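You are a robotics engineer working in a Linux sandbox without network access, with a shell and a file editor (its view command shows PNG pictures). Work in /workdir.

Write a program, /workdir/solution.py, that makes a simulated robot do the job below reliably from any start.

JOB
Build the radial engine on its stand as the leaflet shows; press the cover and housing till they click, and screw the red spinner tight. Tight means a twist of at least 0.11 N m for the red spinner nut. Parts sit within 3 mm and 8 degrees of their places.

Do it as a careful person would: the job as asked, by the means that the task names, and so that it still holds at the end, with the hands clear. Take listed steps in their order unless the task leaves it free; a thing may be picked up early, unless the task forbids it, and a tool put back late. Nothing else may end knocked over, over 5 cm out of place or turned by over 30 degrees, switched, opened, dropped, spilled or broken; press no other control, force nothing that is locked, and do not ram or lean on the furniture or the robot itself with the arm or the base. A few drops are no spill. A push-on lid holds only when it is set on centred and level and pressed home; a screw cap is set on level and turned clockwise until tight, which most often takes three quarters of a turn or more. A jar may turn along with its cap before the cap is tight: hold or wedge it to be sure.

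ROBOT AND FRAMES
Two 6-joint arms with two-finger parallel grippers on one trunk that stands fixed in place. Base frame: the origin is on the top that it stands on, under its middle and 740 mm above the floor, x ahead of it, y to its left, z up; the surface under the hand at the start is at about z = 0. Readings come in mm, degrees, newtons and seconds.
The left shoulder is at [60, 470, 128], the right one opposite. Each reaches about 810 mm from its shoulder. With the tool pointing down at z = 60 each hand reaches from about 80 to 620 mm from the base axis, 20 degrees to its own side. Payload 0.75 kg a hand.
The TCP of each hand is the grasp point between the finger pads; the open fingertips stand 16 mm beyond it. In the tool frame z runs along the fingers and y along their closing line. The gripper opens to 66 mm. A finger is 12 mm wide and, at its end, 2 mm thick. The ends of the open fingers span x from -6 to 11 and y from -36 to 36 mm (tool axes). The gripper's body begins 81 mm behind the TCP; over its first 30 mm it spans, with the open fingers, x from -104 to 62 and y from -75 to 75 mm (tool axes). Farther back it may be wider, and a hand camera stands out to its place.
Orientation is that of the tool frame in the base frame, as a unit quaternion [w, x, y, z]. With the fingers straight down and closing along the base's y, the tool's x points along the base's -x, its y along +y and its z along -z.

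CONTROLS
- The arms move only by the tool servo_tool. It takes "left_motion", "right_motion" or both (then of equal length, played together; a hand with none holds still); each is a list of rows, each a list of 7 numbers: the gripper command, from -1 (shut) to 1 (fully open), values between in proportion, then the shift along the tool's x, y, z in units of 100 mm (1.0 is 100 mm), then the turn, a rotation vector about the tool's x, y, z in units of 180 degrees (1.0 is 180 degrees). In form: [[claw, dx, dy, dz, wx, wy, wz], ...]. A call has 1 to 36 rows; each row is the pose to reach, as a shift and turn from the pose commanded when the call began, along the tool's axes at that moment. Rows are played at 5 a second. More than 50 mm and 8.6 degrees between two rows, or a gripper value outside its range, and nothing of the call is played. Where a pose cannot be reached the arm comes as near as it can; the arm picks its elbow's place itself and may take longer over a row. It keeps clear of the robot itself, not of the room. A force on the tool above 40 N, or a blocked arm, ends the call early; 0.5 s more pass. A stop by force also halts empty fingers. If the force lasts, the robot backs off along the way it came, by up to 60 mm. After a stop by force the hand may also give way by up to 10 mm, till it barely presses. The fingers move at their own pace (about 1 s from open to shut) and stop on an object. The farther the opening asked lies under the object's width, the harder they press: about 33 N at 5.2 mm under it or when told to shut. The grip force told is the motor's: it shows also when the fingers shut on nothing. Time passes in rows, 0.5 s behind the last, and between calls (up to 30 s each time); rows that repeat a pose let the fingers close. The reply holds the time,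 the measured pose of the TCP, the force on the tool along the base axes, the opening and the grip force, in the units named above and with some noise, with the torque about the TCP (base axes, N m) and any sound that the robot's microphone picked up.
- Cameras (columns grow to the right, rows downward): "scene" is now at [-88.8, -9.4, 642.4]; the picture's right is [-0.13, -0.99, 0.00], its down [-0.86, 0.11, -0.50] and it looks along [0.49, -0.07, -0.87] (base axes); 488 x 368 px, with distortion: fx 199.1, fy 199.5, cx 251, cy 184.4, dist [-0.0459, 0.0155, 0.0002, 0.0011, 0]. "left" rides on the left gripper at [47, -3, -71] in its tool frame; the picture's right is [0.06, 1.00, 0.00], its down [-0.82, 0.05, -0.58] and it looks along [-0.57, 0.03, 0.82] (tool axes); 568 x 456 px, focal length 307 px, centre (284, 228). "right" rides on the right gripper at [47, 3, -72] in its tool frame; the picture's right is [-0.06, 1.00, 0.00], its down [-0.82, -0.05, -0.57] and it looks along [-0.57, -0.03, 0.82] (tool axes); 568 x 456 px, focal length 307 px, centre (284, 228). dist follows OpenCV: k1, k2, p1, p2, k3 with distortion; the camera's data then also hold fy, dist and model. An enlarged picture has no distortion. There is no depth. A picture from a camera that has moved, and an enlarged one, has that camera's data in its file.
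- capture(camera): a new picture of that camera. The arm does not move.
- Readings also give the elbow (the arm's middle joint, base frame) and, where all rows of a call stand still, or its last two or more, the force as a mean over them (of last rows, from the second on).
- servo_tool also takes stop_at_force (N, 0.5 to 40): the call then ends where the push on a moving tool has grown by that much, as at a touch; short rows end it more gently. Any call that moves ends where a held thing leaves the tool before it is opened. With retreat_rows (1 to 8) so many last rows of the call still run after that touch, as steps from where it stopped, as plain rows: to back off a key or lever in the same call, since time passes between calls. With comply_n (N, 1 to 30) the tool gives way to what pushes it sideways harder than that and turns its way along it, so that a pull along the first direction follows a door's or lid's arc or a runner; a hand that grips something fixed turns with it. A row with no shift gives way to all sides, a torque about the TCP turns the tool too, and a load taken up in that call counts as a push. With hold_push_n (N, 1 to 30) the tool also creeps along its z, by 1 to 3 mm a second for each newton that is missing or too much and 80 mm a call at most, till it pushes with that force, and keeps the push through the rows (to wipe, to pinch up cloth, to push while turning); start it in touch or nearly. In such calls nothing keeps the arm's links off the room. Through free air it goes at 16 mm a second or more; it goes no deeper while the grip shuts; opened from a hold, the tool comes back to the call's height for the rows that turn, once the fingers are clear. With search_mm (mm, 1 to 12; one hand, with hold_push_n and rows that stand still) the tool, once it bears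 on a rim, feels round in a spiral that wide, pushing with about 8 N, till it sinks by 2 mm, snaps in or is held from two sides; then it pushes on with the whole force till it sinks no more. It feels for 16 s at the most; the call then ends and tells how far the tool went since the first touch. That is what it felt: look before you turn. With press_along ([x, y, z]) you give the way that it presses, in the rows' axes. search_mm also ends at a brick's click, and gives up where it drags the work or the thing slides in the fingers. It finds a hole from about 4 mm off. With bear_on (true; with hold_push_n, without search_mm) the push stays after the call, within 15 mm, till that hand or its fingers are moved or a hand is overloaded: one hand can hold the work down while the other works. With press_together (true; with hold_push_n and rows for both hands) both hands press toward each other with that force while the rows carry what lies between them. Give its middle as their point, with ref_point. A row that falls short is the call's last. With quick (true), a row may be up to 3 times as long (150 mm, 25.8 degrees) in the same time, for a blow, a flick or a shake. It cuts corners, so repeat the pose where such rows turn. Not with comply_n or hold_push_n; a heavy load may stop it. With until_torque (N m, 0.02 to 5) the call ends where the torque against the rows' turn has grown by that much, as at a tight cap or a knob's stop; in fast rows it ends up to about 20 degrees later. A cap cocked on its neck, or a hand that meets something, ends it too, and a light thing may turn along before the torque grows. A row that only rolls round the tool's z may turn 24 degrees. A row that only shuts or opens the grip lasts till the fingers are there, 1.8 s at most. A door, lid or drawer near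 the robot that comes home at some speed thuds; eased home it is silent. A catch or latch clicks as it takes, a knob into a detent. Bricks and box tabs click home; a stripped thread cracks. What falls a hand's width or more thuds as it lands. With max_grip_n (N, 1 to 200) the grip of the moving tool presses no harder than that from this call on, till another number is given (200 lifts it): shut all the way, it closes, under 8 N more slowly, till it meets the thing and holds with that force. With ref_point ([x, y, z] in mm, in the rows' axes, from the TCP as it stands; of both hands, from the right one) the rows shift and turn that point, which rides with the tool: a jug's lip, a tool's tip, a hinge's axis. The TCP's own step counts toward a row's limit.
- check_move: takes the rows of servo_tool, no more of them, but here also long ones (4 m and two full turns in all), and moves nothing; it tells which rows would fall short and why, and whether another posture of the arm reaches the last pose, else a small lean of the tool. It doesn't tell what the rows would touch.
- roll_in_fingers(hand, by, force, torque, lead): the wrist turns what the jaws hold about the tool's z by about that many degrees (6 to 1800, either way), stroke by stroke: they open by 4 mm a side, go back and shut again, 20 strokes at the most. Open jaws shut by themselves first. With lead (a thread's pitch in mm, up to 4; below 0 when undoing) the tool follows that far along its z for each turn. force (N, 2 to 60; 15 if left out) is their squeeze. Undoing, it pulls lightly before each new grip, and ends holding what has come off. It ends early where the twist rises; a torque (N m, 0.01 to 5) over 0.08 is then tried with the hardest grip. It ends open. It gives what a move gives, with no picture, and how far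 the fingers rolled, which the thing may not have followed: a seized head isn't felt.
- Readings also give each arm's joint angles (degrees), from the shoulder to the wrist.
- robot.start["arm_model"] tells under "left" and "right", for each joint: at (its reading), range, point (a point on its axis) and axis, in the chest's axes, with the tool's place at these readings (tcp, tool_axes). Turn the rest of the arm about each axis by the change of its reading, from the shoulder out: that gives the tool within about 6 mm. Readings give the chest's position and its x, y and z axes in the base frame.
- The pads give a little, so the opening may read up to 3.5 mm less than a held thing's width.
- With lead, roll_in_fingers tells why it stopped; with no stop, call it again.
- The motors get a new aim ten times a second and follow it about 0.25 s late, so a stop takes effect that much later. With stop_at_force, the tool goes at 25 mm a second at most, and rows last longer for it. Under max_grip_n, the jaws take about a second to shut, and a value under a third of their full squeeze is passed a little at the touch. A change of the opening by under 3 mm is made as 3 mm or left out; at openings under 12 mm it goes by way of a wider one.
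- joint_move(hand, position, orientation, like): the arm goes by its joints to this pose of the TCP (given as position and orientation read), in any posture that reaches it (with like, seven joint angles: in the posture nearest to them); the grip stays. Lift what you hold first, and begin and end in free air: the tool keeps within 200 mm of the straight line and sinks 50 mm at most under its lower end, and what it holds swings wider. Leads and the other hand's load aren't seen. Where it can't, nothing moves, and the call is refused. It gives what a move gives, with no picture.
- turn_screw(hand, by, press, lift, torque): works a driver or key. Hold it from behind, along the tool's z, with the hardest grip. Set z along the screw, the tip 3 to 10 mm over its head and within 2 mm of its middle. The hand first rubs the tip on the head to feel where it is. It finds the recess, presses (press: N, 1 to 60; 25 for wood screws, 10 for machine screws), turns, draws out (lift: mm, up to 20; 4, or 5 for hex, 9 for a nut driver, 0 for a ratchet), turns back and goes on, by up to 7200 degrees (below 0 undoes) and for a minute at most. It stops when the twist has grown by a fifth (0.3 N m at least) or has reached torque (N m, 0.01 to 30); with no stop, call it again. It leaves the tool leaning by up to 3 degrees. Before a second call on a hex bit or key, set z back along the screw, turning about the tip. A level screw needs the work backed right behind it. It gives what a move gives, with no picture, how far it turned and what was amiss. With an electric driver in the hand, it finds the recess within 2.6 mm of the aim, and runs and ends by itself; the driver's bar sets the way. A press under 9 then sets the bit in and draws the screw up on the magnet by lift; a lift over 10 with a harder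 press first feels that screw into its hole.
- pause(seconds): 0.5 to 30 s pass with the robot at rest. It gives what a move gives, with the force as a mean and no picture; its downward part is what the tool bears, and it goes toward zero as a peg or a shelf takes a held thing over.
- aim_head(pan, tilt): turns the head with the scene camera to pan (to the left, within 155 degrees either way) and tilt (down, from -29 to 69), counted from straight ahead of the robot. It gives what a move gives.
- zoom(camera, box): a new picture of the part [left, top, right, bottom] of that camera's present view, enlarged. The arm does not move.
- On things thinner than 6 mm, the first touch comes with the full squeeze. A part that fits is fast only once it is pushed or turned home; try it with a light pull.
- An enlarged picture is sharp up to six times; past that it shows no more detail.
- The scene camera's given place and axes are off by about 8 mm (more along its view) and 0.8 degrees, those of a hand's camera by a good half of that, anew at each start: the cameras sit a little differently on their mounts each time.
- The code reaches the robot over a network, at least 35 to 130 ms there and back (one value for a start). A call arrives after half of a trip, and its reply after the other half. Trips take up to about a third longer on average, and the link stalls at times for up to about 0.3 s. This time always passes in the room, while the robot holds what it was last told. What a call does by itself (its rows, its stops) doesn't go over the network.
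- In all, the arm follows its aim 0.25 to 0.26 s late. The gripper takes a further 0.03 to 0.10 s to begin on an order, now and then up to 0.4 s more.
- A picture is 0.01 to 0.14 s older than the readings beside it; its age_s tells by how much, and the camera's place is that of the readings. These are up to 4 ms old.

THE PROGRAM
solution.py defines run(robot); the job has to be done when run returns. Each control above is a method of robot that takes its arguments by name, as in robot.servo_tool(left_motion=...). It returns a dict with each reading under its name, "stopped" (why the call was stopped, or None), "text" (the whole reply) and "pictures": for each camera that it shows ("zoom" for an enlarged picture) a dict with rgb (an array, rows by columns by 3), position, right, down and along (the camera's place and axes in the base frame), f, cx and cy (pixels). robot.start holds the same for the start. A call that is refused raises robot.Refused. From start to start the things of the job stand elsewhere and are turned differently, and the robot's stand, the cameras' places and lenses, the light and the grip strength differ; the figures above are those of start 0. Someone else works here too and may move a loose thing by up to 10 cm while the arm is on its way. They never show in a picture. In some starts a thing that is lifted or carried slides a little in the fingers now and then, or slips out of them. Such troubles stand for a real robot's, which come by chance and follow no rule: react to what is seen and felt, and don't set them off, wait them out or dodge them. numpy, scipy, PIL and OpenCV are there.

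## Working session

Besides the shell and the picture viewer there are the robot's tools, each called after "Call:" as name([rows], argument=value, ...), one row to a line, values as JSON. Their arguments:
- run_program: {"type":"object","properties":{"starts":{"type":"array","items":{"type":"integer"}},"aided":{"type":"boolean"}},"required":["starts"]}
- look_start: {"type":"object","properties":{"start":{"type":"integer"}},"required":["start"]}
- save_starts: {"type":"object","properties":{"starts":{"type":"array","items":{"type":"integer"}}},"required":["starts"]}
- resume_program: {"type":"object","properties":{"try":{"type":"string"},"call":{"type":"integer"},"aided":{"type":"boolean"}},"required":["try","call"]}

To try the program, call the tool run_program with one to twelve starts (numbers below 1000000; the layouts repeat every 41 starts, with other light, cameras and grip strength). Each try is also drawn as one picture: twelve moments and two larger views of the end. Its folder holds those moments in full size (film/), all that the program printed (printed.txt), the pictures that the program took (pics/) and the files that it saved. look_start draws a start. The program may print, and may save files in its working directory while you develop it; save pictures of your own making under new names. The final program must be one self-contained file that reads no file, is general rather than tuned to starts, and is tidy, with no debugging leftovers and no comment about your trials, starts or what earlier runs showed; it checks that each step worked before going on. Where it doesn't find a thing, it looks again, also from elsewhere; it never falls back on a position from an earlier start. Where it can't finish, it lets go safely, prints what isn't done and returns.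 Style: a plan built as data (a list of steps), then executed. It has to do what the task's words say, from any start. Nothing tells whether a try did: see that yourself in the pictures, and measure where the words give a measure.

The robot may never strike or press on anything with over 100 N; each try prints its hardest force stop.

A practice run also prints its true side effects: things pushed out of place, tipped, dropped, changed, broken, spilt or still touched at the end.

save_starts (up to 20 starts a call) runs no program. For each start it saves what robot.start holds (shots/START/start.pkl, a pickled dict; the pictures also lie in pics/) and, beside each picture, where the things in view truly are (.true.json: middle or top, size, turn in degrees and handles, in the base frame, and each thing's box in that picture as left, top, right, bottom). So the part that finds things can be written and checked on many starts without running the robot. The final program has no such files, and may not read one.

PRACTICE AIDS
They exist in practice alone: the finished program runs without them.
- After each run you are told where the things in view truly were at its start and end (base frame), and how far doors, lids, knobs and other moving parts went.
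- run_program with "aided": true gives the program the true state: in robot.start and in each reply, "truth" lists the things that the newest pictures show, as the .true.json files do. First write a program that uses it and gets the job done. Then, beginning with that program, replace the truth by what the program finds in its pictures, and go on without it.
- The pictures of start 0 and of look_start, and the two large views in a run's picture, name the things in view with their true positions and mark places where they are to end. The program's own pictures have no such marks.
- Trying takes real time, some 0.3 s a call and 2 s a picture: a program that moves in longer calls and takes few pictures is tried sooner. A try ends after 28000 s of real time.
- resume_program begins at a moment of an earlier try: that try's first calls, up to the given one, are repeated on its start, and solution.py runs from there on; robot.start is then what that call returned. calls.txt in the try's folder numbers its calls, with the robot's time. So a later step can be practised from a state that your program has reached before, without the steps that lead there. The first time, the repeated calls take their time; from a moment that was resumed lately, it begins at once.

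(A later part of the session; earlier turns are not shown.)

```bash
cd /workdir && cat src/h_job.py
```

```text
# ---------------------------------------------------------------- the job

AWKWARD = 16    # a cost above which a part is put down somewhere handier first
RING = 89    # how far the stand's ring reaches out; what lies under it is drawn out before it is lifted
TIGHT = .115    # N m that the spinner has to take, in three strokes


class Job:
    """What is known of the bench, and the steps of the work."""

    def __init__(self, robot):
        self.robot = robot
        self.arms = [Arm(robot, side) for side in ('left', 'right')]
        self.busy = list(self.arms)    # the arms that are not parked
        self.stand = self.scene_mount = None
        self.tilts = cycle((56, 52, 60))    # of the head, from one survey to the next
        self.loose, self.fitted = [], []    # the poses of fitted parts are in the stand's frame
        self.doubted = []    # loose parts that a close look did not bear out
        self.aimed_at = None    # the part that is being fitted, at its place
        self.chosen, self.shunned = None, []    # the grasp in use, and those that led to trouble
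        self.remodel()

    def remodel(self):
        """Puts the model of the engine together; parts that can turn or rise only hide things."""
        self.engine = STAND
        for part in self.fitted:
            shape = part.kind.plain.at(part.pose)
            self.engine += shape if part.kind in (CYLINDER, COVER, HOUSING) else shape.blind()
        self.engine_points = self.engine.points()

    @contextmanager
    def without(self, part):
        """Leaves a part out of the engine's model while it is looked at by itself."""
        self.fitted.remove(part)
        self.remodel()
        try:
            yield
        finally:
            self.fitted.append(part)
            self.remodel()

    def on_engine(self, kind):
        return [part for part in self.fitted if part.kind is kind]

    def free_seats(self, kind):
        return [seat for seat in kind.seats if all(apart(seat, part.pose) > 5 for part in self.on_engine(kind))]

    def missing(self, kind):
        return len(kind.seats) - sum(part.kind is kind for part in self.loose + self.fitted)

    def catches(self):
        return sum(part.kind in (COVER, HOUSING) for part in self.fitted)

    def latched(self):
        """How many catches are shut, going by what has been heard."""
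        return sum(arm.heard['snap'] + arm.heard['click'] - arm.heard['pop'] for arm in self.arms)

    # ------------------------------------------------------------ getting about

    def travel(self, arm, T):
        """Goes to a pose, high enough on the way for the hand and its load to clear everything."""
        self.park(but=arm)
        self.busy = [arm]
        goal, miss = arm.joints_for(T)
        if miss > 14:
            raise Trouble(f'the {arm.side} arm does not reach there')
        postures = np.linspace(arm.q, goal, 16)
        path = arm.tips(postures)
        reach, drop = (arm.load.kind.radius, arm.load.kind.hold[2] + 3) if arm.load else (0, 0)
        need = np.full(len(path), 95.)
        if self.stand is not None:
            points = apply(self.stand, self.engine_points)
            distance = np.linalg.norm(points[:, :2] - path[:, None, :2, 3], axis=2)
            above = np.select([distance < 55 + reach, distance < 160], [28, -20], -999)
            need = np.maximum(need, (points[:, 2] + above).max(1))
        need = np.max([need, np.r_[need[1:], 0], np.r_[0, need[:-1]]], 0) + drop
        path[:, 2, 3] = np.maximum(path[:, 2, 3], need)
        if not arm.follow([*arm.joints_for(path, postures)[0], postures[-1]]):
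            raise Trouble(f'the {arm.side} arm stopped on its way')

    def park(self, but=None):
        for arm in [arm for arm in self.busy if arm is not but]:
            self.busy = [arm]
            arm.relax()
            self.travel(arm, shift(260, 600 * arm.sign, 260) @ turn('z', 180 + 30 * arm.sign) @ DOWN)
            self.busy = []

    def home_in(self, arm, T, tolerance=1.5):
        """Repeats the stroke to a pose, and corrects it, until it ends close enough."""
        for count in range(1, 6):
            arm.trim += arm.stroke(arm.joints_for(T, arm.q)[0]) * max(1 / count, .5)
            arm.trim = np.clip(arm.trim, SAG - 2, SAG + 2)
            if apart(arm.tips(), T) < tolerance:
                break

    # ------------------------------------------------------------ looking

    def collect(self, picture, cover):
        """Adds the loose parts in a picture to those that are known."""
        cover += ((self.engine + LEAFLET).at(self.stand) + TRUNK).at(inv(picture.camera))
        for light, kind in product(LIGHTS, KINDS):
            if self.missing(kind) > 0:
                known = sum((part.seen_from(picture.camera) for part in self.loose), cover)
                self.loose += find_parts(picture, kind, light, known)[:self.missing(kind)]

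    def survey(self):
        """Looks over the bench with the scene camera. The stand, level on the board, shows how that camera sits."""
        self.park()
        picture = panorama(self.robot, next(self.tilts))
        if self.stand is None:
            seen = find_stand(picture)
            self.stand = levelled(picture.camera @ seen, 0)
            self.scene_mount = inv(picture.camera) @ self.stand @ inv(seen)
        picture.camera = picture.camera @ self.scene_mount
        given = inv(picture.camera) @ levelled(self.stand, 0)
        rough = picture.sweep(self.engine, given, range(-21, 22, 3), 110, blur=5)[1]
        share, seen = match([picture], self.engine, rough, (2, 2, 5, 1, 1, 2), (20, 20, 20, 2, 2, 9))
        if share > FAIR:
            self.stand = levelled(picture.camera @ seen, 0)
        self.loose = []
        self.collect(picture, sum((part.seen_from(picture.camera) for part in self.doubted[-1:]), NOTHING))

    def hunt(self):
        """Looks with the hand cameras for parts that are still missing."""
        if not all(arm.sightings for arm in self.arms):
            return
        spots = [(x, side * y, 0) for x, y in ((120, 60), (-90, 110), (100, 330), (-140, 330)) for side in (1, -1)]
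        for spot in [part.middle() for part in self.doubted[-1:]] + list(apply(self.stand, spots)):
            if all(self.missing(kind) <= 0 for kind in KINDS):
                break
            arm = self.arms[int(spot[1] < self.stand[1, 3])]
            self.travel(arm, arm.viewpoint(spot, 250))
            picture = arm.look()[0]
            picture.camera = arm.camera()
            self.collect(picture, arm.own_fingers())
        self.doubted = []

    def calibrate(self, side):
        """Finds out how the hand's camera sits, and how the readings are off, from several views of the stand."""
        arm = next(arm for arm in self.arms if arm.side == side)
        self.travel(arm, shift(270, 250 * arm.sign, 170) @ turn('z', 180 - 45 * arm.sign) @ DOWN)
        pictures, shape, given = arm.look((apply(arm.tips(), [0, 0, -5]), 32)), fingers(arm.width), inv(arm.mount)
        seen = pictures[0].search(shape, given, (6, 4, 6, .4, .4, .4), blurs=(13, 13, 9, 9, 5, 5, 3, 3))[1]
        arm.rough_mount = arm.mount = inv(refine(pictures, shape, seen, (6, 6, 6, .4, .4, .4), prior=given)[1])
        arm.sightings = []
        views = (230, 0, 10), (220, -80, 0), (200, -140, 0), (200, 0, 30), (190, 40, 10), (220, 100, 0)
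        for distance, way, slant in views:
            self.travel(arm, arm.viewpoint(apply(self.stand, [0, 0, 55]), distance, way * arm.sign, slant))
            pictures, cover = arm.look(), arm.own_fingers()
            seen = pictures[0].slide(STAND, inv(arm.camera()) @ self.stand, 70, cover, 5)[1]
            share, seen = match(pictures, STAND, seen, (3, 3, 6, 3, 3, 4), (20, 20, 20, 9, 9, 9), cover)
            if share > FAIR:
                arm.calibrate(seen, self.stand)
        if len(arm.sightings) < 4:
            raise Trouble(f'the {side} hand does not see the stand')

    def sight(self, arm, pictures, kind, T, spread):
        """For a part that is thought to be near T: the share of its outline that is met, and where it is."""
        cover = arm.own_fingers() + self.engine.at(inv(arm.camera()) @ self.stand)
        give = 9, 9, 9, 5, 5, 9
        share, seen = match(pictures, kind.shape, inv(arm.camera()) @ T, spread, give, cover)
        if kind is GEAR and share > POOR:
            share, seen = find_lean(pictures, kind.shape, seen, kind.height, give, cover)
        return share, arm.camera() @ seen

    def locate(self, arm, part):
        """Takes a close look at a loose part."""
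        kind = part.kind
        angles = {1: (-7, 0, 7, 173, 180, 187), 2: (-6, -3, 0, 3, 6), 4: range(0, 90, 6)}.get(kind.ways, (-8, 0, 8))
        for way in (None, 50):
            if way is not None:
                self.travel(arm, arm.viewpoint(part.middle(), 160, way))
            pictures, world = arm.look((part.middle(), min(kind.radius, 50) + 20)), inv(arm.camera())
            share, found, cover = 0, None, arm.own_fingers()
            for poses in ([part.pose @ turn('z', a) for a in angles], part.toppled()):
                if poses and share < GOOD:
                    rough = max((pictures[0].slide(kind.shape, world @ T, 42, cover) for T in poses), key=first)[1]
                    fit = self.sight(arm, pictures, kind, arm.camera() @ rough, (2, 2, 3, *kind.rock, 7))
                    share, found = max((share, found), fit, key=first)
            if share > FAIR:
                part.pose = found @ up(kind.height) @ DOWN if kind is GEAR and lean(found) > 90 else found
                return
        self.doubted.append(part)
        raise Trouble(f'the {kind.name} is not where it was')

    def see_load(self, arm, pictures):
        """Brings the pose of the part in the fingers up to date."""
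        kind = arm.load.kind
        if not arm.holding():
            raise Trouble(f'the {kind.name} is not in the fingers')
        share, found = self.sight(arm, pictures, kind, arm.carried(), (2, 1.5, 2, 3, 5, 4))
        if share < POOR:
            raise Trouble(f'the {kind.name} is not held properly')
        arm.load.pose = inv(arm.tips()) @ found

    def see_engine(self, arm, pictures, *others):
        """Brings the pose of the stand up to date, as this arm sees it; other parts may be in the way."""
        cover = arm.own_fingers() + sum((part.seen_from(arm.camera()) for part in others), NOTHING)
        given, spread, give = inv(arm.camera()) @ levelled(self.stand, 0), (2, 2, 2, .7, .7, 1), (5, 5, 3, .5, .5, 3)
        share, seen = match(pictures, self.engine, given, spread, give, cover, tries=3)
        if share < FAIR:
            given = inv(arm.camera()) @ levelled(arm.camera() @ pictures[0].sweep(
                self.engine, given, range(-12, 13, 3), 70, cover, 5)[1], 0)
            share, seen = max((share, seen), match(pictures, self.engine, given, spread, give, cover), key=first)
        if share < POOR:
            raise Trouble('the stand cannot be made out')
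        self.stand = arm.camera() @ seen

    def see_both(self, arm):
        """Looks at the load and at the engine under it. Fitted parts have play, so its mate has the last word."""
        kind = arm.load.kind
        pictures = arm.look((apply(arm.carried(), np.add(kind.key, [0, 0, 4])), 28 if kind.radius < 35 else 60))
        self.see_load(arm, pictures)
        self.see_engine(arm, pictures, Part(kind, arm.carried()))
        if kind.mate:
            mate, cover = Shape(self.engine.tris, kind.mate.edges), arm.own_fingers() + arm.load.seen_from(arm.mount)
            given, spread, give = inv(arm.camera()) @ self.stand, (.6, .6, .6, .4, .4, 1), (2, 2, 2, .5, .5, 3)
            self.stand = arm.camera() @ match(pictures, mate, given, spread, give, cover, tries=2)[1]

    def see_seat(self, arm, kind, seat):
        """The pose of a part that is in its place or near it, in the stand's frame, or None."""
        pictures = arm.look((apply(self.stand @ seat, kind.middle), min(kind.radius, 50) + 15))
        self.see_engine(arm, pictures, Part(kind, self.stand @ seat))
        share, found = self.sight(arm, pictures, kind, self.stand @ seat, (1, 1, 2, 2, 2, 3))
        return inv(self.stand) @ found if share > FAIR else None

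    def see_propeller(self):
        """Looks by how much the propeller is turned out of its place, if it is on the engine."""
        if not self.on_engine(PROPELLER):
            return 0
        arm, part = (self.busy or self.arms)[0], self.on_engine(PROPELLER)[0]
        self.travel(arm, arm.viewpoint(apply(self.stand, part.pose[:3, 3]), 210, 0, 5))
        pictures = arm.look()
        with self.without(part):
            self.see_engine(arm, pictures, Part(PROPELLER, self.stand @ part.pose))
            given = inv(arm.camera()) @ self.stand @ part.pose
            rough = pictures[0].sweep(PROPELLER.shape, given, range(0, 180, 2), 3, arm.own_fingers())[1]
            share, found = self.sight(arm, pictures, PROPELLER, arm.camera() @ rough, (1, 1, 1, 1, 1, 2))
            if share < FAIR:
                raise Trouble('the propeller cannot be made out')
            part.pose = up(part.pose[2, 3]) @ turn('z', heading(inv(self.stand) @ found))
        return (heading(inv(PROPELLER.seats[0]) @ part.pose) + 90) % 180 - 90

    # ------------------------------------------------------------ choosing

    def obstacles(self, but=None):
        return np.concatenate([apply(self.stand, self.engine_points), apply(self.stand, BACKDROP)]
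                              + [part.points() for part in self.loose if part is not but])

    def pick_costs(self, arm, kind, wanted, obstacles, floor=BOARD):
        """How awkward it is to take a part, or to put it down, with the fingertips at these poses."""
        at = kept_above(floor, wanted, kind.width + 12)
        room = np.min([clearance(up(z) @ at, obstacles, kind.width, kind.width + 10) for z in (0, 25)], 0)
        return (arm.strain(at) + arm.strain(up(50) @ at) + np.linalg.norm((at - wanted)[:, :3, 3], axis=1) ** 2 / 4
                + shortfall(room, 5) + slant_cost(at, 25))

    def seat_costs(self, arm, kind, at, points=None):
        """How awkward it is to fit a part with the fingertips at these poses."""
        points = self.engine_points if points is None else points
        room = clearance(at, apply(self.stand, points), kind.width, kind.width + 3)
        outside = np.linalg.norm((at @ arm.mount - self.stand)[:, :2, 3], axis=1)
        wobble = np.linalg.norm((at @ inv(TIPS) - self.stand)[:, :2, 3], axis=1) * (kind is SPINNER)
        return (arm.strain(at) + arm.strain(up(kind.depth + 18) @ at) / 2
                + shortfall(room, 2.5) + 4 * shortfall(room, 0) + slant_cost(at, max(*kind.tilts, 1.3))
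                + np.minimum(outside / 80, 1.3) ** 4 + (wobble / .6) ** 2)

    def costs(self, kind, parts, seats):
        """The costs of picking (by part, arm and grasp) and of fitting (by place, arm and grasp)."""
        picks = [[self.pick_costs(arm, kind, part.grasps(), self.obstacles(but=part), part.underside())
< truncated lines 270-313 >
...loose if part.kind is kind]
        parts = [part for part in parts if part.underside() > 35] or parts
        if not parts:
            raise Trouble(f'no loose {kind.name} is in sight')
        part, seat, way = self.choose(kind, parts, self.free_seats(kind))
        for _ in range(3):
            arm, grasp, kept = self.arms[way[0]], part.grasps()[way[1]], way
            room = clearance(grasp, self.obstacles(but=part), kind.width, kind.width)
            arm.opening = kind.width + np.clip(2 * room - 8, 8, 18)
            self.travel(arm, up(50) @ grasp)
            self.locate(arm, part)
            way = self.choose(kind, [part], [seat], kept)[2]
            if way == kept and np.abs(untwist(inv(grasp) @ part.grasps()[way[1]])).max() < 9:
                break
        self.chosen = kind, kept
        at = kept_above(part.underside(), part.grasps()[kept[1]], arm.opening)
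        self.home_in(arm, up(max(kind.height - kind.hold[2], 12) + 4) @ at)
        if kind is SPINNER:
            self.home_in(arm, at, .8)
        else:
            arm.step(at)
        x, y, z = (inv(arm.tips()) @ at)[:3, 3]
        if max(np.hypot(x, y), z) > 5:
            raise Trouble(f'the fingers do not get round the {kind.name}')
        arm.load = Part(kind, inv(arm.tips()) @ part.pose)
        self.loose.remove(part)
        arm.grip(0)
        x, y, z = apply(inv(self.stand), part.points()).T
        if under := RING - np.hypot(x, y)[z < 35].min(initial=RING):
            at = shift(*unit((at - self.stand)[:2, 3]) * (under + 8), 2) @ at
            arm.step(at)
        arm.rise(12)
        arm.step(up(55) @ at)
        self.see_load(arm, arm.look((apply(arm.carried(), kind.middle), min(kind.radius, 50) + 8)))
        return arm, seat

    def let_go(self, arm):
        """Opens the fingers a little and draws them up out of the way."""
        arm.relax()
        arm.grip(max(arm.opening, arm.width + 10))
        arm.load = None
        for _ in range(2):
            arm.rise(22)

    def put_down(self, arm):
        """Sets the load on the board, which rights it if it has turned far in the fingers."""
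        held = arm.load.pose
        righting = max(lean(DOWN @ held) - 32, 0) * unit(np.cross(held[:3, 2], [0, 0, -1]))
        arm.load.pose = twist(np.r_[0, 0, 0, righting]) @ held
        place, kind = self.parking_place(arm), arm.load.kind
        at = place @ inv(arm.load.pose)
        self.travel(arm, up(35) @ at)
        self.home_in(arm, up(8) @ at, 2)
        arm.sink(arm.carried()[2, 3] - BOARD + 1.5)
        self.loose.append(Part(kind, levelled(arm.carried(), BOARD)))
        self.let_go(arm)

    def line_up(self, arm, goal):
        """Stops the fingertips just above a pose, so that sinking brings the load onto the mouth of its place."""
        kind, mouth, aside = arm.load.kind, goal @ arm.load.pose, np.zeros(3)
        hover = goal[2, 3] + (6.5 if kind is SPINNER else 4)
        for count in range(12):
            missing = arm.stroke(arm.swung(arm.joints_for(shift(*aside) @ goal, arm.q)[0], hover))
            landing = arm.tips(arm.swung(arm.q, goal[2, 3])) @ arm.load.pose
            off = (apply(landing, kind.key) - apply(mouth, kind.key)) * [1, 1, 0]
            if np.linalg.norm(off) < kind.slack * (1 + count / 10):
                break
            if count:
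                aside -= .5 * off
            else:
                arm.trim += .7 * missing

    def off_seat(self, arm, seat):
        """How far the load is from its place, sideways and upward."""
        key = arm.load.kind.key
        x, y, z = apply(inv(self.stand @ seat) @ arm.carried(), key) - key
        return np.hypot(x, y), z

    def lies_true(self, arm, seat, aside, tilt):
        """Looks whether the load is in line with its place, within so many mm and degrees."""
        self.see_both(arm)
        return self.off_seat(arm, seat)[0] < aside and lean(inv(self.stand) @ arm.carried()) < tilt

    def slides_home(self, arm, seat):
        """Follows the load down into its place, if it has slipped in; tells whether it got there."""
        kind = arm.load.kind
        entered, way = kind.depth - min(2.2, .2 * kind.depth), kind.depth - kind.proud
        if self.off_seat(arm, seat)[1] > entered:
            return False
        if not self.lies_true(arm, seat, 2.2, 8) or self.off_seat(arm, seat)[1] > entered + .5:
            return False
        for beyond, left in ((1.5, 0), (3.5, .4), (6, .6)):
            arm.step(up(kind.proud - beyond) @ self.stand @ seat @ inv(arm.load.pose))
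            if not self.lies_true(arm, seat, 2.2, 8) or self.off_seat(arm, seat)[1] > kind.proud + .75 * way:
                return False
            if self.off_seat(arm, seat)[1] < kind.proud + max(1.6, left * min(way, 10)):
                return True
        return False

    def takes_thread(self, arm, seat):
        """Starts the spinner on the stud, if it sits well on it. From then on it is not to be lifted.

        The turn is a short one: held off the wrist's axis, the spinner would lever the catches open."""
        if not self.lies_true(arm, seat, 1.5, 6):
            return False
        arm.load = None
        arm.roll(20, 2, hold_push_n=6, until_torque=.2)
        return True

    def insert(self, arm, seat, limit):
        """Lowers the load onto the mouth of its place, again and again, until it goes in."""
        kind = arm.load.kind
        goes_in = self.takes_thread if kind is SPINNER else self.slides_home

        def over_seat(height, aside=(0, 0)):
            if self.seat_costs(arm, kind, (self.stand @ seat @ inv(arm.load.pose))[None])[0] > limit:
                raise Trouble(f'the {kind.name} has turned in the fingers')
            return self.stand @ seat @ shift(*aside, kind.depth + height) @ inv(arm.load.pose)

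        for attempt in range(10):
            if kind is SPINNER:
                seats = self.stand @ seat @ kind.turns
                wound = arm.spin * arm.joints_for(seats @ inv(arm.load.pose))[0][:, 5]
                seat = seat @ kind.turns[np.abs(wound + 145).argmin()]
            if attempt == 0 or kind is SPINNER:
                self.travel(arm, over_seat(25))
                self.home_in(arm, over_seat(22), 6)
            self.home_in(arm, over_seat(10))
            self.see_both(arm)
            spiral = turn('z', 137 * attempt)[:2, 0] * .9 * kind.slack * np.sqrt(max(attempt - 1, 0))
            self.line_up(arm, over_seat(0, spiral))
            arm.sink(self.off_seat(arm, seat)[1] - kind.depth + 4)
            if goes_in(arm, seat):
                return seat
            arm.rise(kind.depth + 6 - self.off_seat(arm, seat)[1])
        raise Trouble(f'the {kind.name} does not find its way in')

    # ------------------------------------------------------------ the steps

    def fit(self, kind, count):
        """Sees to it that so many parts of a kind are in their places."""
        for patience in (1, 1.3, 1.7, 2.2):
            if len(self.on_engine(kind)) >= count:
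                return
            arm, seat = self.pick(kind)
            seats = np.array([other @ spin for other in self.free_seats(kind) for spin in kind.turns])
            costs = self.seat_costs(arm, kind, self.stand @ seats @ inv(arm.load.pose))
            costs -= 4 * (np.linalg.norm((seats - seat)[:, :3, 3], axis=1) < 1)
            if costs.min() > patience * AWKWARD:
                self.put_down(arm)
                continue
            self.aimed_at = Part(kind, seats[costs.argmin()])
            seat = self.insert(arm, self.aimed_at.pose, (patience + .6) * AWKWARD)
            self.let_go(arm)
            if not self.check(arm, kind, seat):
                raise Trouble(f'the {kind.name} has not stayed in its place')
        if len(self.on_engine(kind)) < count:
            raise Trouble(f'the {kind.name} is not in its place')

    def check(self, arm, kind, seat, ways=(None, 0, 70)):
        """Tells whether a part is in its place or near it, and notes it as fitted or as loose."""
        self.chosen = None
        for way in ways:
            if way is not None:
                self.travel(arm, arm.viewpoint(apply(self.stand @ seat, kind.middle), 170, way, 10))
            found = self.see_seat(arm, kind, seat @ up(kind.proud))
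            if found is None:
                continue
            off = inv(seat) @ found
            if kind is SPINNER or np.hypot(*off[:2, 3]) < 2.5 and off[2, 3] < kind.proud + 2.8 and lean(off) < 7:
                self.fitted.append(Part(kind, seat))
                self.aimed_at = None
                self.remodel()
                return True
        if found is not None:
            self.loose.append(Part(kind, self.stand @ found))
        return found is not None

    def reach_round(self, part, grasps, opening, swings=()):
        """Brings open fingers down round a part of the engine, in the handiest of these ways; gives the arm.

        From there the hand has to be free to go through the swings, which are turns about the engine's axis."""
        others = sum((p.kind.plain.at(p.pose) for p in self.fitted if p is not part), STAND).points()
        grasps = part.pose @ grasps
        costs = np.array([self.seat_costs(arm, part.kind, self.stand @ grasps, others) for arm in self.arms])
        for swing in swings:
            costs += [arm.strain(self.stand @ swing @ grasps) for arm in self.arms]
        a, g = np.unravel_index((costs - [[arm in self.busy] for arm in self.arms]).argmin(), costs.shape)
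        arm, grasp, top = self.arms[a], grasps[g], self.engine_points[:, 2].max()
        arm.opening = opening
        self.travel(arm, levelled(self.stand, top + 30 - grasp[2, 3]) @ grasp)
        self.see_engine(arm, arm.look())
        self.home_in(arm, up(12) @ self.stand @ grasp)
        arm.step(self.stand @ grasp)
        return arm

    def press(self, kind):
        """Presses on a part with both fingertips, a little harder each time, until every catch so far has clicked."""
        if self.latched() < self.catches():
            self.see_propeller()
            arm = self.reach_round(self.on_engine(kind)[0], kind.grasps, kind.width + 12)
            for force in (10, 16, 22, 27, 30, 30):
                arm.push(force)
                if self.latched() >= self.catches():
                    break
            self.let_go(arm)
        if self.latched() < self.catches():
            raise Trouble(f'the {kind.name} has not clicked')

    def regrip(self, arm, height):
        """Winds the open hand back and takes the spinner anew; gives the friction in the wrist."""
        seat, frictions = self.on_engine(SPINNER)[0].pose, []
        arm.grip(SPINNER.width + 20)
        for part in (3, 2, 1):
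            arm.roll(arm.room_to_roll(-1) / part, 22)
            frictions.append(abs(arm.torque))
        at = self.stand @ seat @ up(height) @ SPINNER.grasps[0]
        at = at @ inv(TIPS) @ turn('z', heading(inv(at) @ arm.tips())) @ TIPS
        if apart(arm.tips(), at) > 1.6:
            self.home_in(arm, at)
        arm.grip(0)
        if not arm.holding(SPINNER):
            raise Trouble('the fingers have missed the spinner')
        return frictions

    def spinner_height(self, arm, guess):
        """How far the spinner still is above its place."""
        part = self.on_engine(SPINNER)[0]
        with self.without(part):
            found = self.see_seat(arm, SPINNER, part.pose @ up(guess))
        if found is None:
            raise Trouble('the spinner cannot be made out')
        return found[2, 3] - part.pose[2, 3]

    def screw(self):
        """Runs the spinner down and turns it tight; a push all the while keeps the catches shut."""
        self.press(HOUSING)
        arm = self.reach_round(self.on_engine(SPINNER)[0], up(4) @ SPINNER.grasps, SPINNER.width + 20)
        height, frictions, twists = self.spinner_height(arm, 4), [], []
        for _ in range(9):
            if height < .45:
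                break
            frictions += self.regrip(arm, height)
            arm.roll(min(arm.room_to_roll(), height * 290), 12, hold_push_n=5, until_torque=.13)
            arm.relax()
            arm.grip(SPINNER.width + 20)
            height = self.spinner_height(arm, max(height - 1.1, 0))
        for _ in range(4):
            frictions += self.regrip(arm, 1)
            arm.push(9)
            start = arm.tips()[2, 3]
            while arm.room_to_roll() > 25 and arm.tips()[2, 3] > start - 3:
                free = arm.roll(25, 3.2, hold_push_n=9, until_torque=.3)
                twists.append(abs(arm.torque) - np.median(frictions) if free else .3)
                if np.clip(np.array(twists) // TIGHT, 0, 2).sum() >= 3:
                    self.let_go(arm)
                    if self.latched() < self.catches():
                        raise Trouble('a catch has come open')
                    print(f'The spinner took {sorted(twists)[-2]:.2f} N m.')
                    return
            arm.relax()
        raise Trouble('the spinner does not get tight')

    def square_propeller(self):
        """Turns the propeller back into its place, if it has turned along with the spinner."""
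        blades = np.array([turn('z', side) @ shift(72, 0, -3) @ turn('z', way) @ turn('y', tilt) @ DOWN
                           for side in (0, 180) for way in (0, 180) for tilt in (-15, 0, 15)])
        for count in range(5):
            self.press(HOUSING)
            angle = self.see_propeller()
            if abs(angle) < 3.5 + count / 2:
                return
            if count < 4:
                step = np.clip(angle, -45, 45) + np.sign(angle) * (4 + count / 2)
                swings = np.array([turn('z', a) for a in np.linspace(0, -step, 6)[1:]])
                arm = self.reach_round(self.on_engine(PROPELLER)[0], blades, 46, swings)
                arc = self.stand @ swings @ inv(self.stand) @ arm.tips()
                arm.follow(arm.joints_for(arc, np.tile(arm.q, (5, 1)))[0], pace=10)
                arm.grip(26)
                self.let_go(arm)
        raise Trouble('the propeller does not stay in its place')

    # ------------------------------------------------------------ after trouble

    def unload(self):
        """Puts down what is still in the fingers; another grasp is to be tried next time."""
        self.shunned += [self.chosen] if self.chosen else []
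        self.chosen = None
        for arm in [arm for arm in self.busy if arm.load and arm.holding()]:
            arm.relax()
            arm.rise(30)
            self.put_down(arm)

    def open_hands(self):
        for arm in self.busy:
            self.let_go(arm)

    def review(self):
        """Looks whether a missing part has been left at the place that it was meant for."""
        if self.aimed_at and self.missing(self.aimed_at.kind) > 0:
            self.check(self.arms[0], self.aimed_at.kind, self.aimed_at.pose, (0, 70))
```

```bash
cd /workdir && cat src/y_plan.py
```

```text
# ---------------------------------------------------------------- the plan

PLAN = [
    ('find the stand and the parts', Job.survey),
    ('calibrate the right arm', Job.calibrate, 'right'),
    ('calibrate the left arm', Job.calibrate, 'left'),
    ('look for hidden parts', Job.hunt),
    *[(f'fit cylinder {n}', Job.fit, CYLINDER, n) for n in range(1, 8)],
    ('set the cover on', Job.fit, COVER, 1),
    ('press the cover till it clicks', Job.press, COVER),
    *[(f'fit gear {n}', Job.fit, GEAR, n) for n in range(1, 5)],
    ('set the housing on', Job.fit, HOUSING, 1),
    ('press the housing till it clicks', Job.press, HOUSING),
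    ('put the propeller on', Job.fit, PROPELLER, 1),
    ('start the spinner on its thread', Job.fit, SPINNER, 1),
    ('screw the spinner tight', Job.screw),
    ('set the propeller straight', Job.square_propeller),
    ('take the hands away', Job.park),
]
RECOVERY = [Job.unload, Job.open_hands, Job.survey, Job.see_propeller, Job.review, Job.hunt]


def succeeds(job, action, *arguments):
    try:
        action(job, *arguments)
    except (Trouble, ValueError, job.robot.Refused) as trouble:
        print(f'Trouble: {trouble}.')
        return False
    return True


def run(robot):
    job = Job(robot)
    for k, (_, *step) in enumerate(PLAN):
        for _ in range(6):
            if succeeds(job, *step):
                break
            for action in RECOVERY:
                succeeds(job, action)
        else:
            succeeds(job, Job.park)
            print('Not done:', '; '.join(name for name, *_ in PLAN[k:]))
            return
    print('The engine is built.')
```

```bash
cd /workdir && cat src/f_parts.py && sed -n 266,318p src/h_job.py
```

```text
# ---------------------------------------------------------------- the parts and the ways to hold them

BOARD = 5.    # the height of the work board
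STAND = stand_model()
TRUNK = lathe([(60, 0), (60, 60)], 12).blind()
COPPER = (-.8, .47, .43)    # the tint of the stand's ring
LIGHTS = [(0, 0, 0), (.4, .06, .06), (-.35, 0, 0)]    # what even light, sun and shade add to a tint

# In the stand's frame: points on the leaflet, for the hands to keep clear of, and where its drawings pass for parts.
BACKDROP = np.array([(170 + .65 * z, y, z) for z in range(20, 280, 20) for y in range(-270, 280, 20)])
LEAFLET = box(190, 360, -230, 300, 0, 1).blind()


@dataclass(eq=False)
class Kind:
    name: str
    tint: tuple     # its brightness, redness and yellowness against the board's (logarithms)
    shape: Shape
    plain: Shape    # the same without its fine detail
    seats: list     # its places, in the stand's frame
    ways: int       # in how many headings it fits a place
    depth: float    # how far it slides down into its place
    slack: float    # how far off its place it still finds its way in
    hold: tuple     # where the fingertips go
    width: float    # how wide it is between the fingers
    headings: range    # the ways that the hand may face
    tilts: tuple = (-26, -18, -10, 0, 10, 18, 26)    # how the hand may lean
    key: tuple = (0, 0, 0)    # the point of it that has to find the way in
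    proud: float = 0    # how far it stands proud until it is pressed or screwed home
    mate: Shape = None    # the piece of the engine to aim by, in the stand's frame
    topples: float = 0    # how far it leans when it lies on its side after a fall

    def __post_init__(self):
        self.points = self.shape.points()
        self.height, self.radius = self.points[:, 2].max(), np.hypot(*self.points[:, :2].T).max()
        self.middle = np.array([0, 0, self.height / 2])
        self.rock = np.degrees(2 / np.abs(self.points[:, 1::-1]).max(0))
        self.turns = np.array([turn('z', 360 / self.ways * k) for k in range(self.ways)])
        holds = [shift(*self.hold) @ turn('y', tilt) for tilt in self.tilts]
        if self.topples:
            holds += [up(7) @ turn('y', side * (self.topples - 28)) @ up(-3) for side in (-1, 1)]
        self.grasps = np.array([turn('z', way) @ hold @ DOWN for way in self.headings for hold in holds])


def circle(n, radius, z):
    return [turn('z', 360 / n * k) @ shift(radius, 0, z) for k in range(n)]


CYLINDER = Kind('cylinder', tint=(-1.4, -.02, -.09), shape=cylinder_model(), plain=cylinder_model(finned=False),
                seats=circle(7, 62.1, 45), ways=1, depth=20.2, slack=.35, key=(-26, 0, 1.4), mate=STAND,
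                hold=(3, 0, 5), width=21.8, headings=range(0, 360, 180))
COVER = Kind('cover', tint=(-.72, -.05, -.1), shape=cover_model(), plain=cover_model(),
             seats=[up(67.4)], ways=4, depth=6.6, slack=.7, proud=1.2,
             hold=(0, 0, 14.5), width=22.3, headings=range(45, 360, 90))
GEAR = Kind('gear', tint=(-.8, .25, 1.05), shape=gear_model(), plain=lathe([(9.3, 0), (9.3, 12.9)], 16),
            seats=circle(4, 21.5, 78.2), ways=24, depth=9.9, slack=.7, mate=COVER.shape.at(COVER.seats[0]),
            hold=(0, 0, 4.5), width=19, headings=range(0, 360, 15), topples=90)
HOUSING = Kind('housing', tint=(-.85, -.3, -.35), shape=housing_model(), plain=housing_model(),
               seats=[up(79.2)], ways=12, depth=3.8, slack=.45, proud=1.2, mate=GEAR.mate,
               hold=(0, 0, 33), width=25.9, headings=range(0, 360, 30))
PROPELLER = Kind('propeller', tint=(-.65, .35, .35), shape=propeller_model(), plain=propeller_model(),
                 seats=[up(120.7) @ turn('z', 90)], ways=2, depth=21, slack=.7,
                 hold=(0, 0, 4), width=26, headings=range(0, 360, 180))
SPINNER = Kind('spinner', tint=(-1.3, .97, .07), shape=spinner_model(), plain=spinner_model(),
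               seats=[up(134.7)], ways=12, depth=7, slack=.5, proud=6.3,
               hold=(TIPS[0, 3], 0, 3), width=28, headings=range(0, 360, 30), tilts=(0,), topples=102)
KINDS = [CYLINDER, COVER, GEAR, HOUSING, PROPELLER, SPINNER]


@dataclass(eq=False)
class Part:
    kind: Kind
    pose: np.ndarray

    def points(self):
        return apply(self.pose, self.kind.points)

    def seen_from(self, camera):
        return self.kind.shape.at(inv(camera) @ self.pose)

    def middle(self):
        return apply(self.pose, self.kind.middle)

    def underside(self):
        return self.points()[:, 2].min()

    def toppled(self):
        """The poses in which it might lie on its side at this spot."""
        lying = turn('y', self.kind.topples) @ shift(*-self.kind.middle)
        spot = shift(*self.middle()[:2], BOARD - apply(lying, self.kind.points)[:, 2].min())
        return [spot @ turn('z', a) @ lying for a in range(0, 360, 15) if self.kind.topples]

    def grasps(self):
        return self.pose @ turn('z', -heading(self.pose) * (self.kind.ways > 4)) @ self.kind.grasps


def clearance(T, points, width, opening):
    """For poses of the fingertips: about how far the nearest of the points keeps from the gripper."""
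    T = np.asarray(T, np.float32)
    offset = points - T[..., :3, 3].reshape(-1, 3).mean(0)
    near = (np.hypot(*offset[:, :2].T) < np.where(offset[:, 2] > 15, 200, 65)) & (offset[:, 2] > -14)
    points = np.r_[points[near], [[0, 0, -999]]].astype(np.float32)
    x, y, z = np.moveaxis((points - T[..., None, :3, 3]) @ T[..., :3, :3], -1, 0)
    y = np.abs(y)
    solids = [(x - 5 + .2 * z, .36 * z - 5 - x, y - opening / 2 - 1.5 + .46 * z, width / 2 - y, z),
              (x - 20, -28 - x, y - opening / 2 - 45, width / 2 - y, z + 42),
              (x - 68, -x, y - 30, z + 70),
              (x - 60, -108 - x, y - 76, z + 95)]
    return np.min([np.max(sides, 0).min(-1) for sides in solids], 0)


def shortfall(room, wanted):
    return (np.clip(wanted - room, 0, 14) / 1.5) ** 2


def slant_cost(T, usual):
    """For poses of the fingertips: how awkward the hand's lean is; beyond 36 degrees its body comes too low."""
    return (lean(T @ DOWN) / usual) ** 2 + 2 * shortfall(36, lean(T @ DOWN))


def kept_above(floor, T, opening):
    """Draws poses of the fingertips back until both fingers keep above a height."""
    lowest = T[..., 2, 3] - 5 * np.abs(T[..., 2, 0]) - (opening / 2 + 1.5) * np.abs(T[..., 2, 1])
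    T = T.copy()
    T[..., :3, 3] += T[..., :3, 2] * (np.maximum(floor + 1.5 - lowest, 0) / np.minimum(T[..., 2, 2], -.5))[..., None]
    return T



    def costs(self, kind, parts, seats):
        """The costs of picking (by part, arm and grasp) and of fitting (by place, arm and grasp)."""
        picks = [[self.pick_costs(arm, kind, part.grasps(), self.obstacles(but=part), part.underside())
                  for arm in self.arms] for part in parts]
        places = [[self.seat_costs(arm, kind, self.stand @ seat @ kind.grasps).reshape(kind.ways, -1).min(0)
                   for arm in self.arms] for seat in seats]
        return np.array(picks), np.tile(places, kind.ways)

    def choose(self, kind, parts, seats, kept=None):
        """The part to take next, its place, and the arm and grasp for it."""
        picks, places = self.costs(kind, parts, seats)
        costs = picks[:, None] + np.minimum(places, AWKWARD + np.minimum(places, 50) / 25)
        for a, g in [way for other, way in self.shunned if other is kind]:
            costs[..., a, :] += 1
            costs[..., a, g] += 3
        if kept:
            costs[..., kept[0], kept[1]] -= 2
        best = costs.min((2, 3))
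        i, j = min(zip(*linear_sum_assignment(np.minimum(best, 30))), key=lambda pair: best[pair])
        way = np.unravel_index(costs[i, j].argmin(), costs[i, j].shape)
        if picks[i][way] > 100:
            raise Trouble(f'no hand gets at the {kind.name}')
        return parts[i], seats[j], way

    def parking_place(self, arm):
        """A free place on the board where this arm can put its load down, and from where it is easy to fit."""
        kind, obstacles, found = arm.load.kind, self.obstacles(), []
        spins = np.array([turn('z', a) for a in range(0, 360, 20)])
        for y, x in product((90, -90, 140, -140, 190, -190, 0, 240, -240, 300, -300), (-130, -70, -10, 50)):
            poses = levelled(self.stand, BOARD) @ shift(x, y, 0) @ spins
            costs = self.pick_costs(arm, kind, poses @ inv(arm.load.pose), obstacles)
            for k in np.argsort(costs)[:2 if kind.ways < 4 else 1]:
                gap = cKDTree(obstacles[:, :2]).query(apply(poses[k], kind.points)[:, :2])[0].min()
                if gap > 12 and costs[k] < 50:
                    picks, places = self.costs(kind, [Part(kind, poses[k])], self.free_seats(kind))
                    found.append((costs[k] + 2 * (picks + places).min() + 100 / gap, poses[k]))
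            if found and min(found, key=first)[0] < AWKWARD:
                break
        if not found:
            raise Trouble(f'there is no place to put the {kind.name} down')
        return min(found, key=first)[1]

    # ------------------------------------------------------------ handling

    def pick(self, kind):
        """Lifts a loose part, first of all one that is stuck on the engine; gives the arm, and the place for it."""
        parts = [part for part in self.loose if part.kind is kind]
        parts = [part for part in parts if part.underside() > 35] or parts
        if not parts:
            raise Trouble(f'no loose {kind.name} is in sight')
        part, seat, way = self.choose(kind, parts, self.free_seats(kind))
        for _ in range(3):
```

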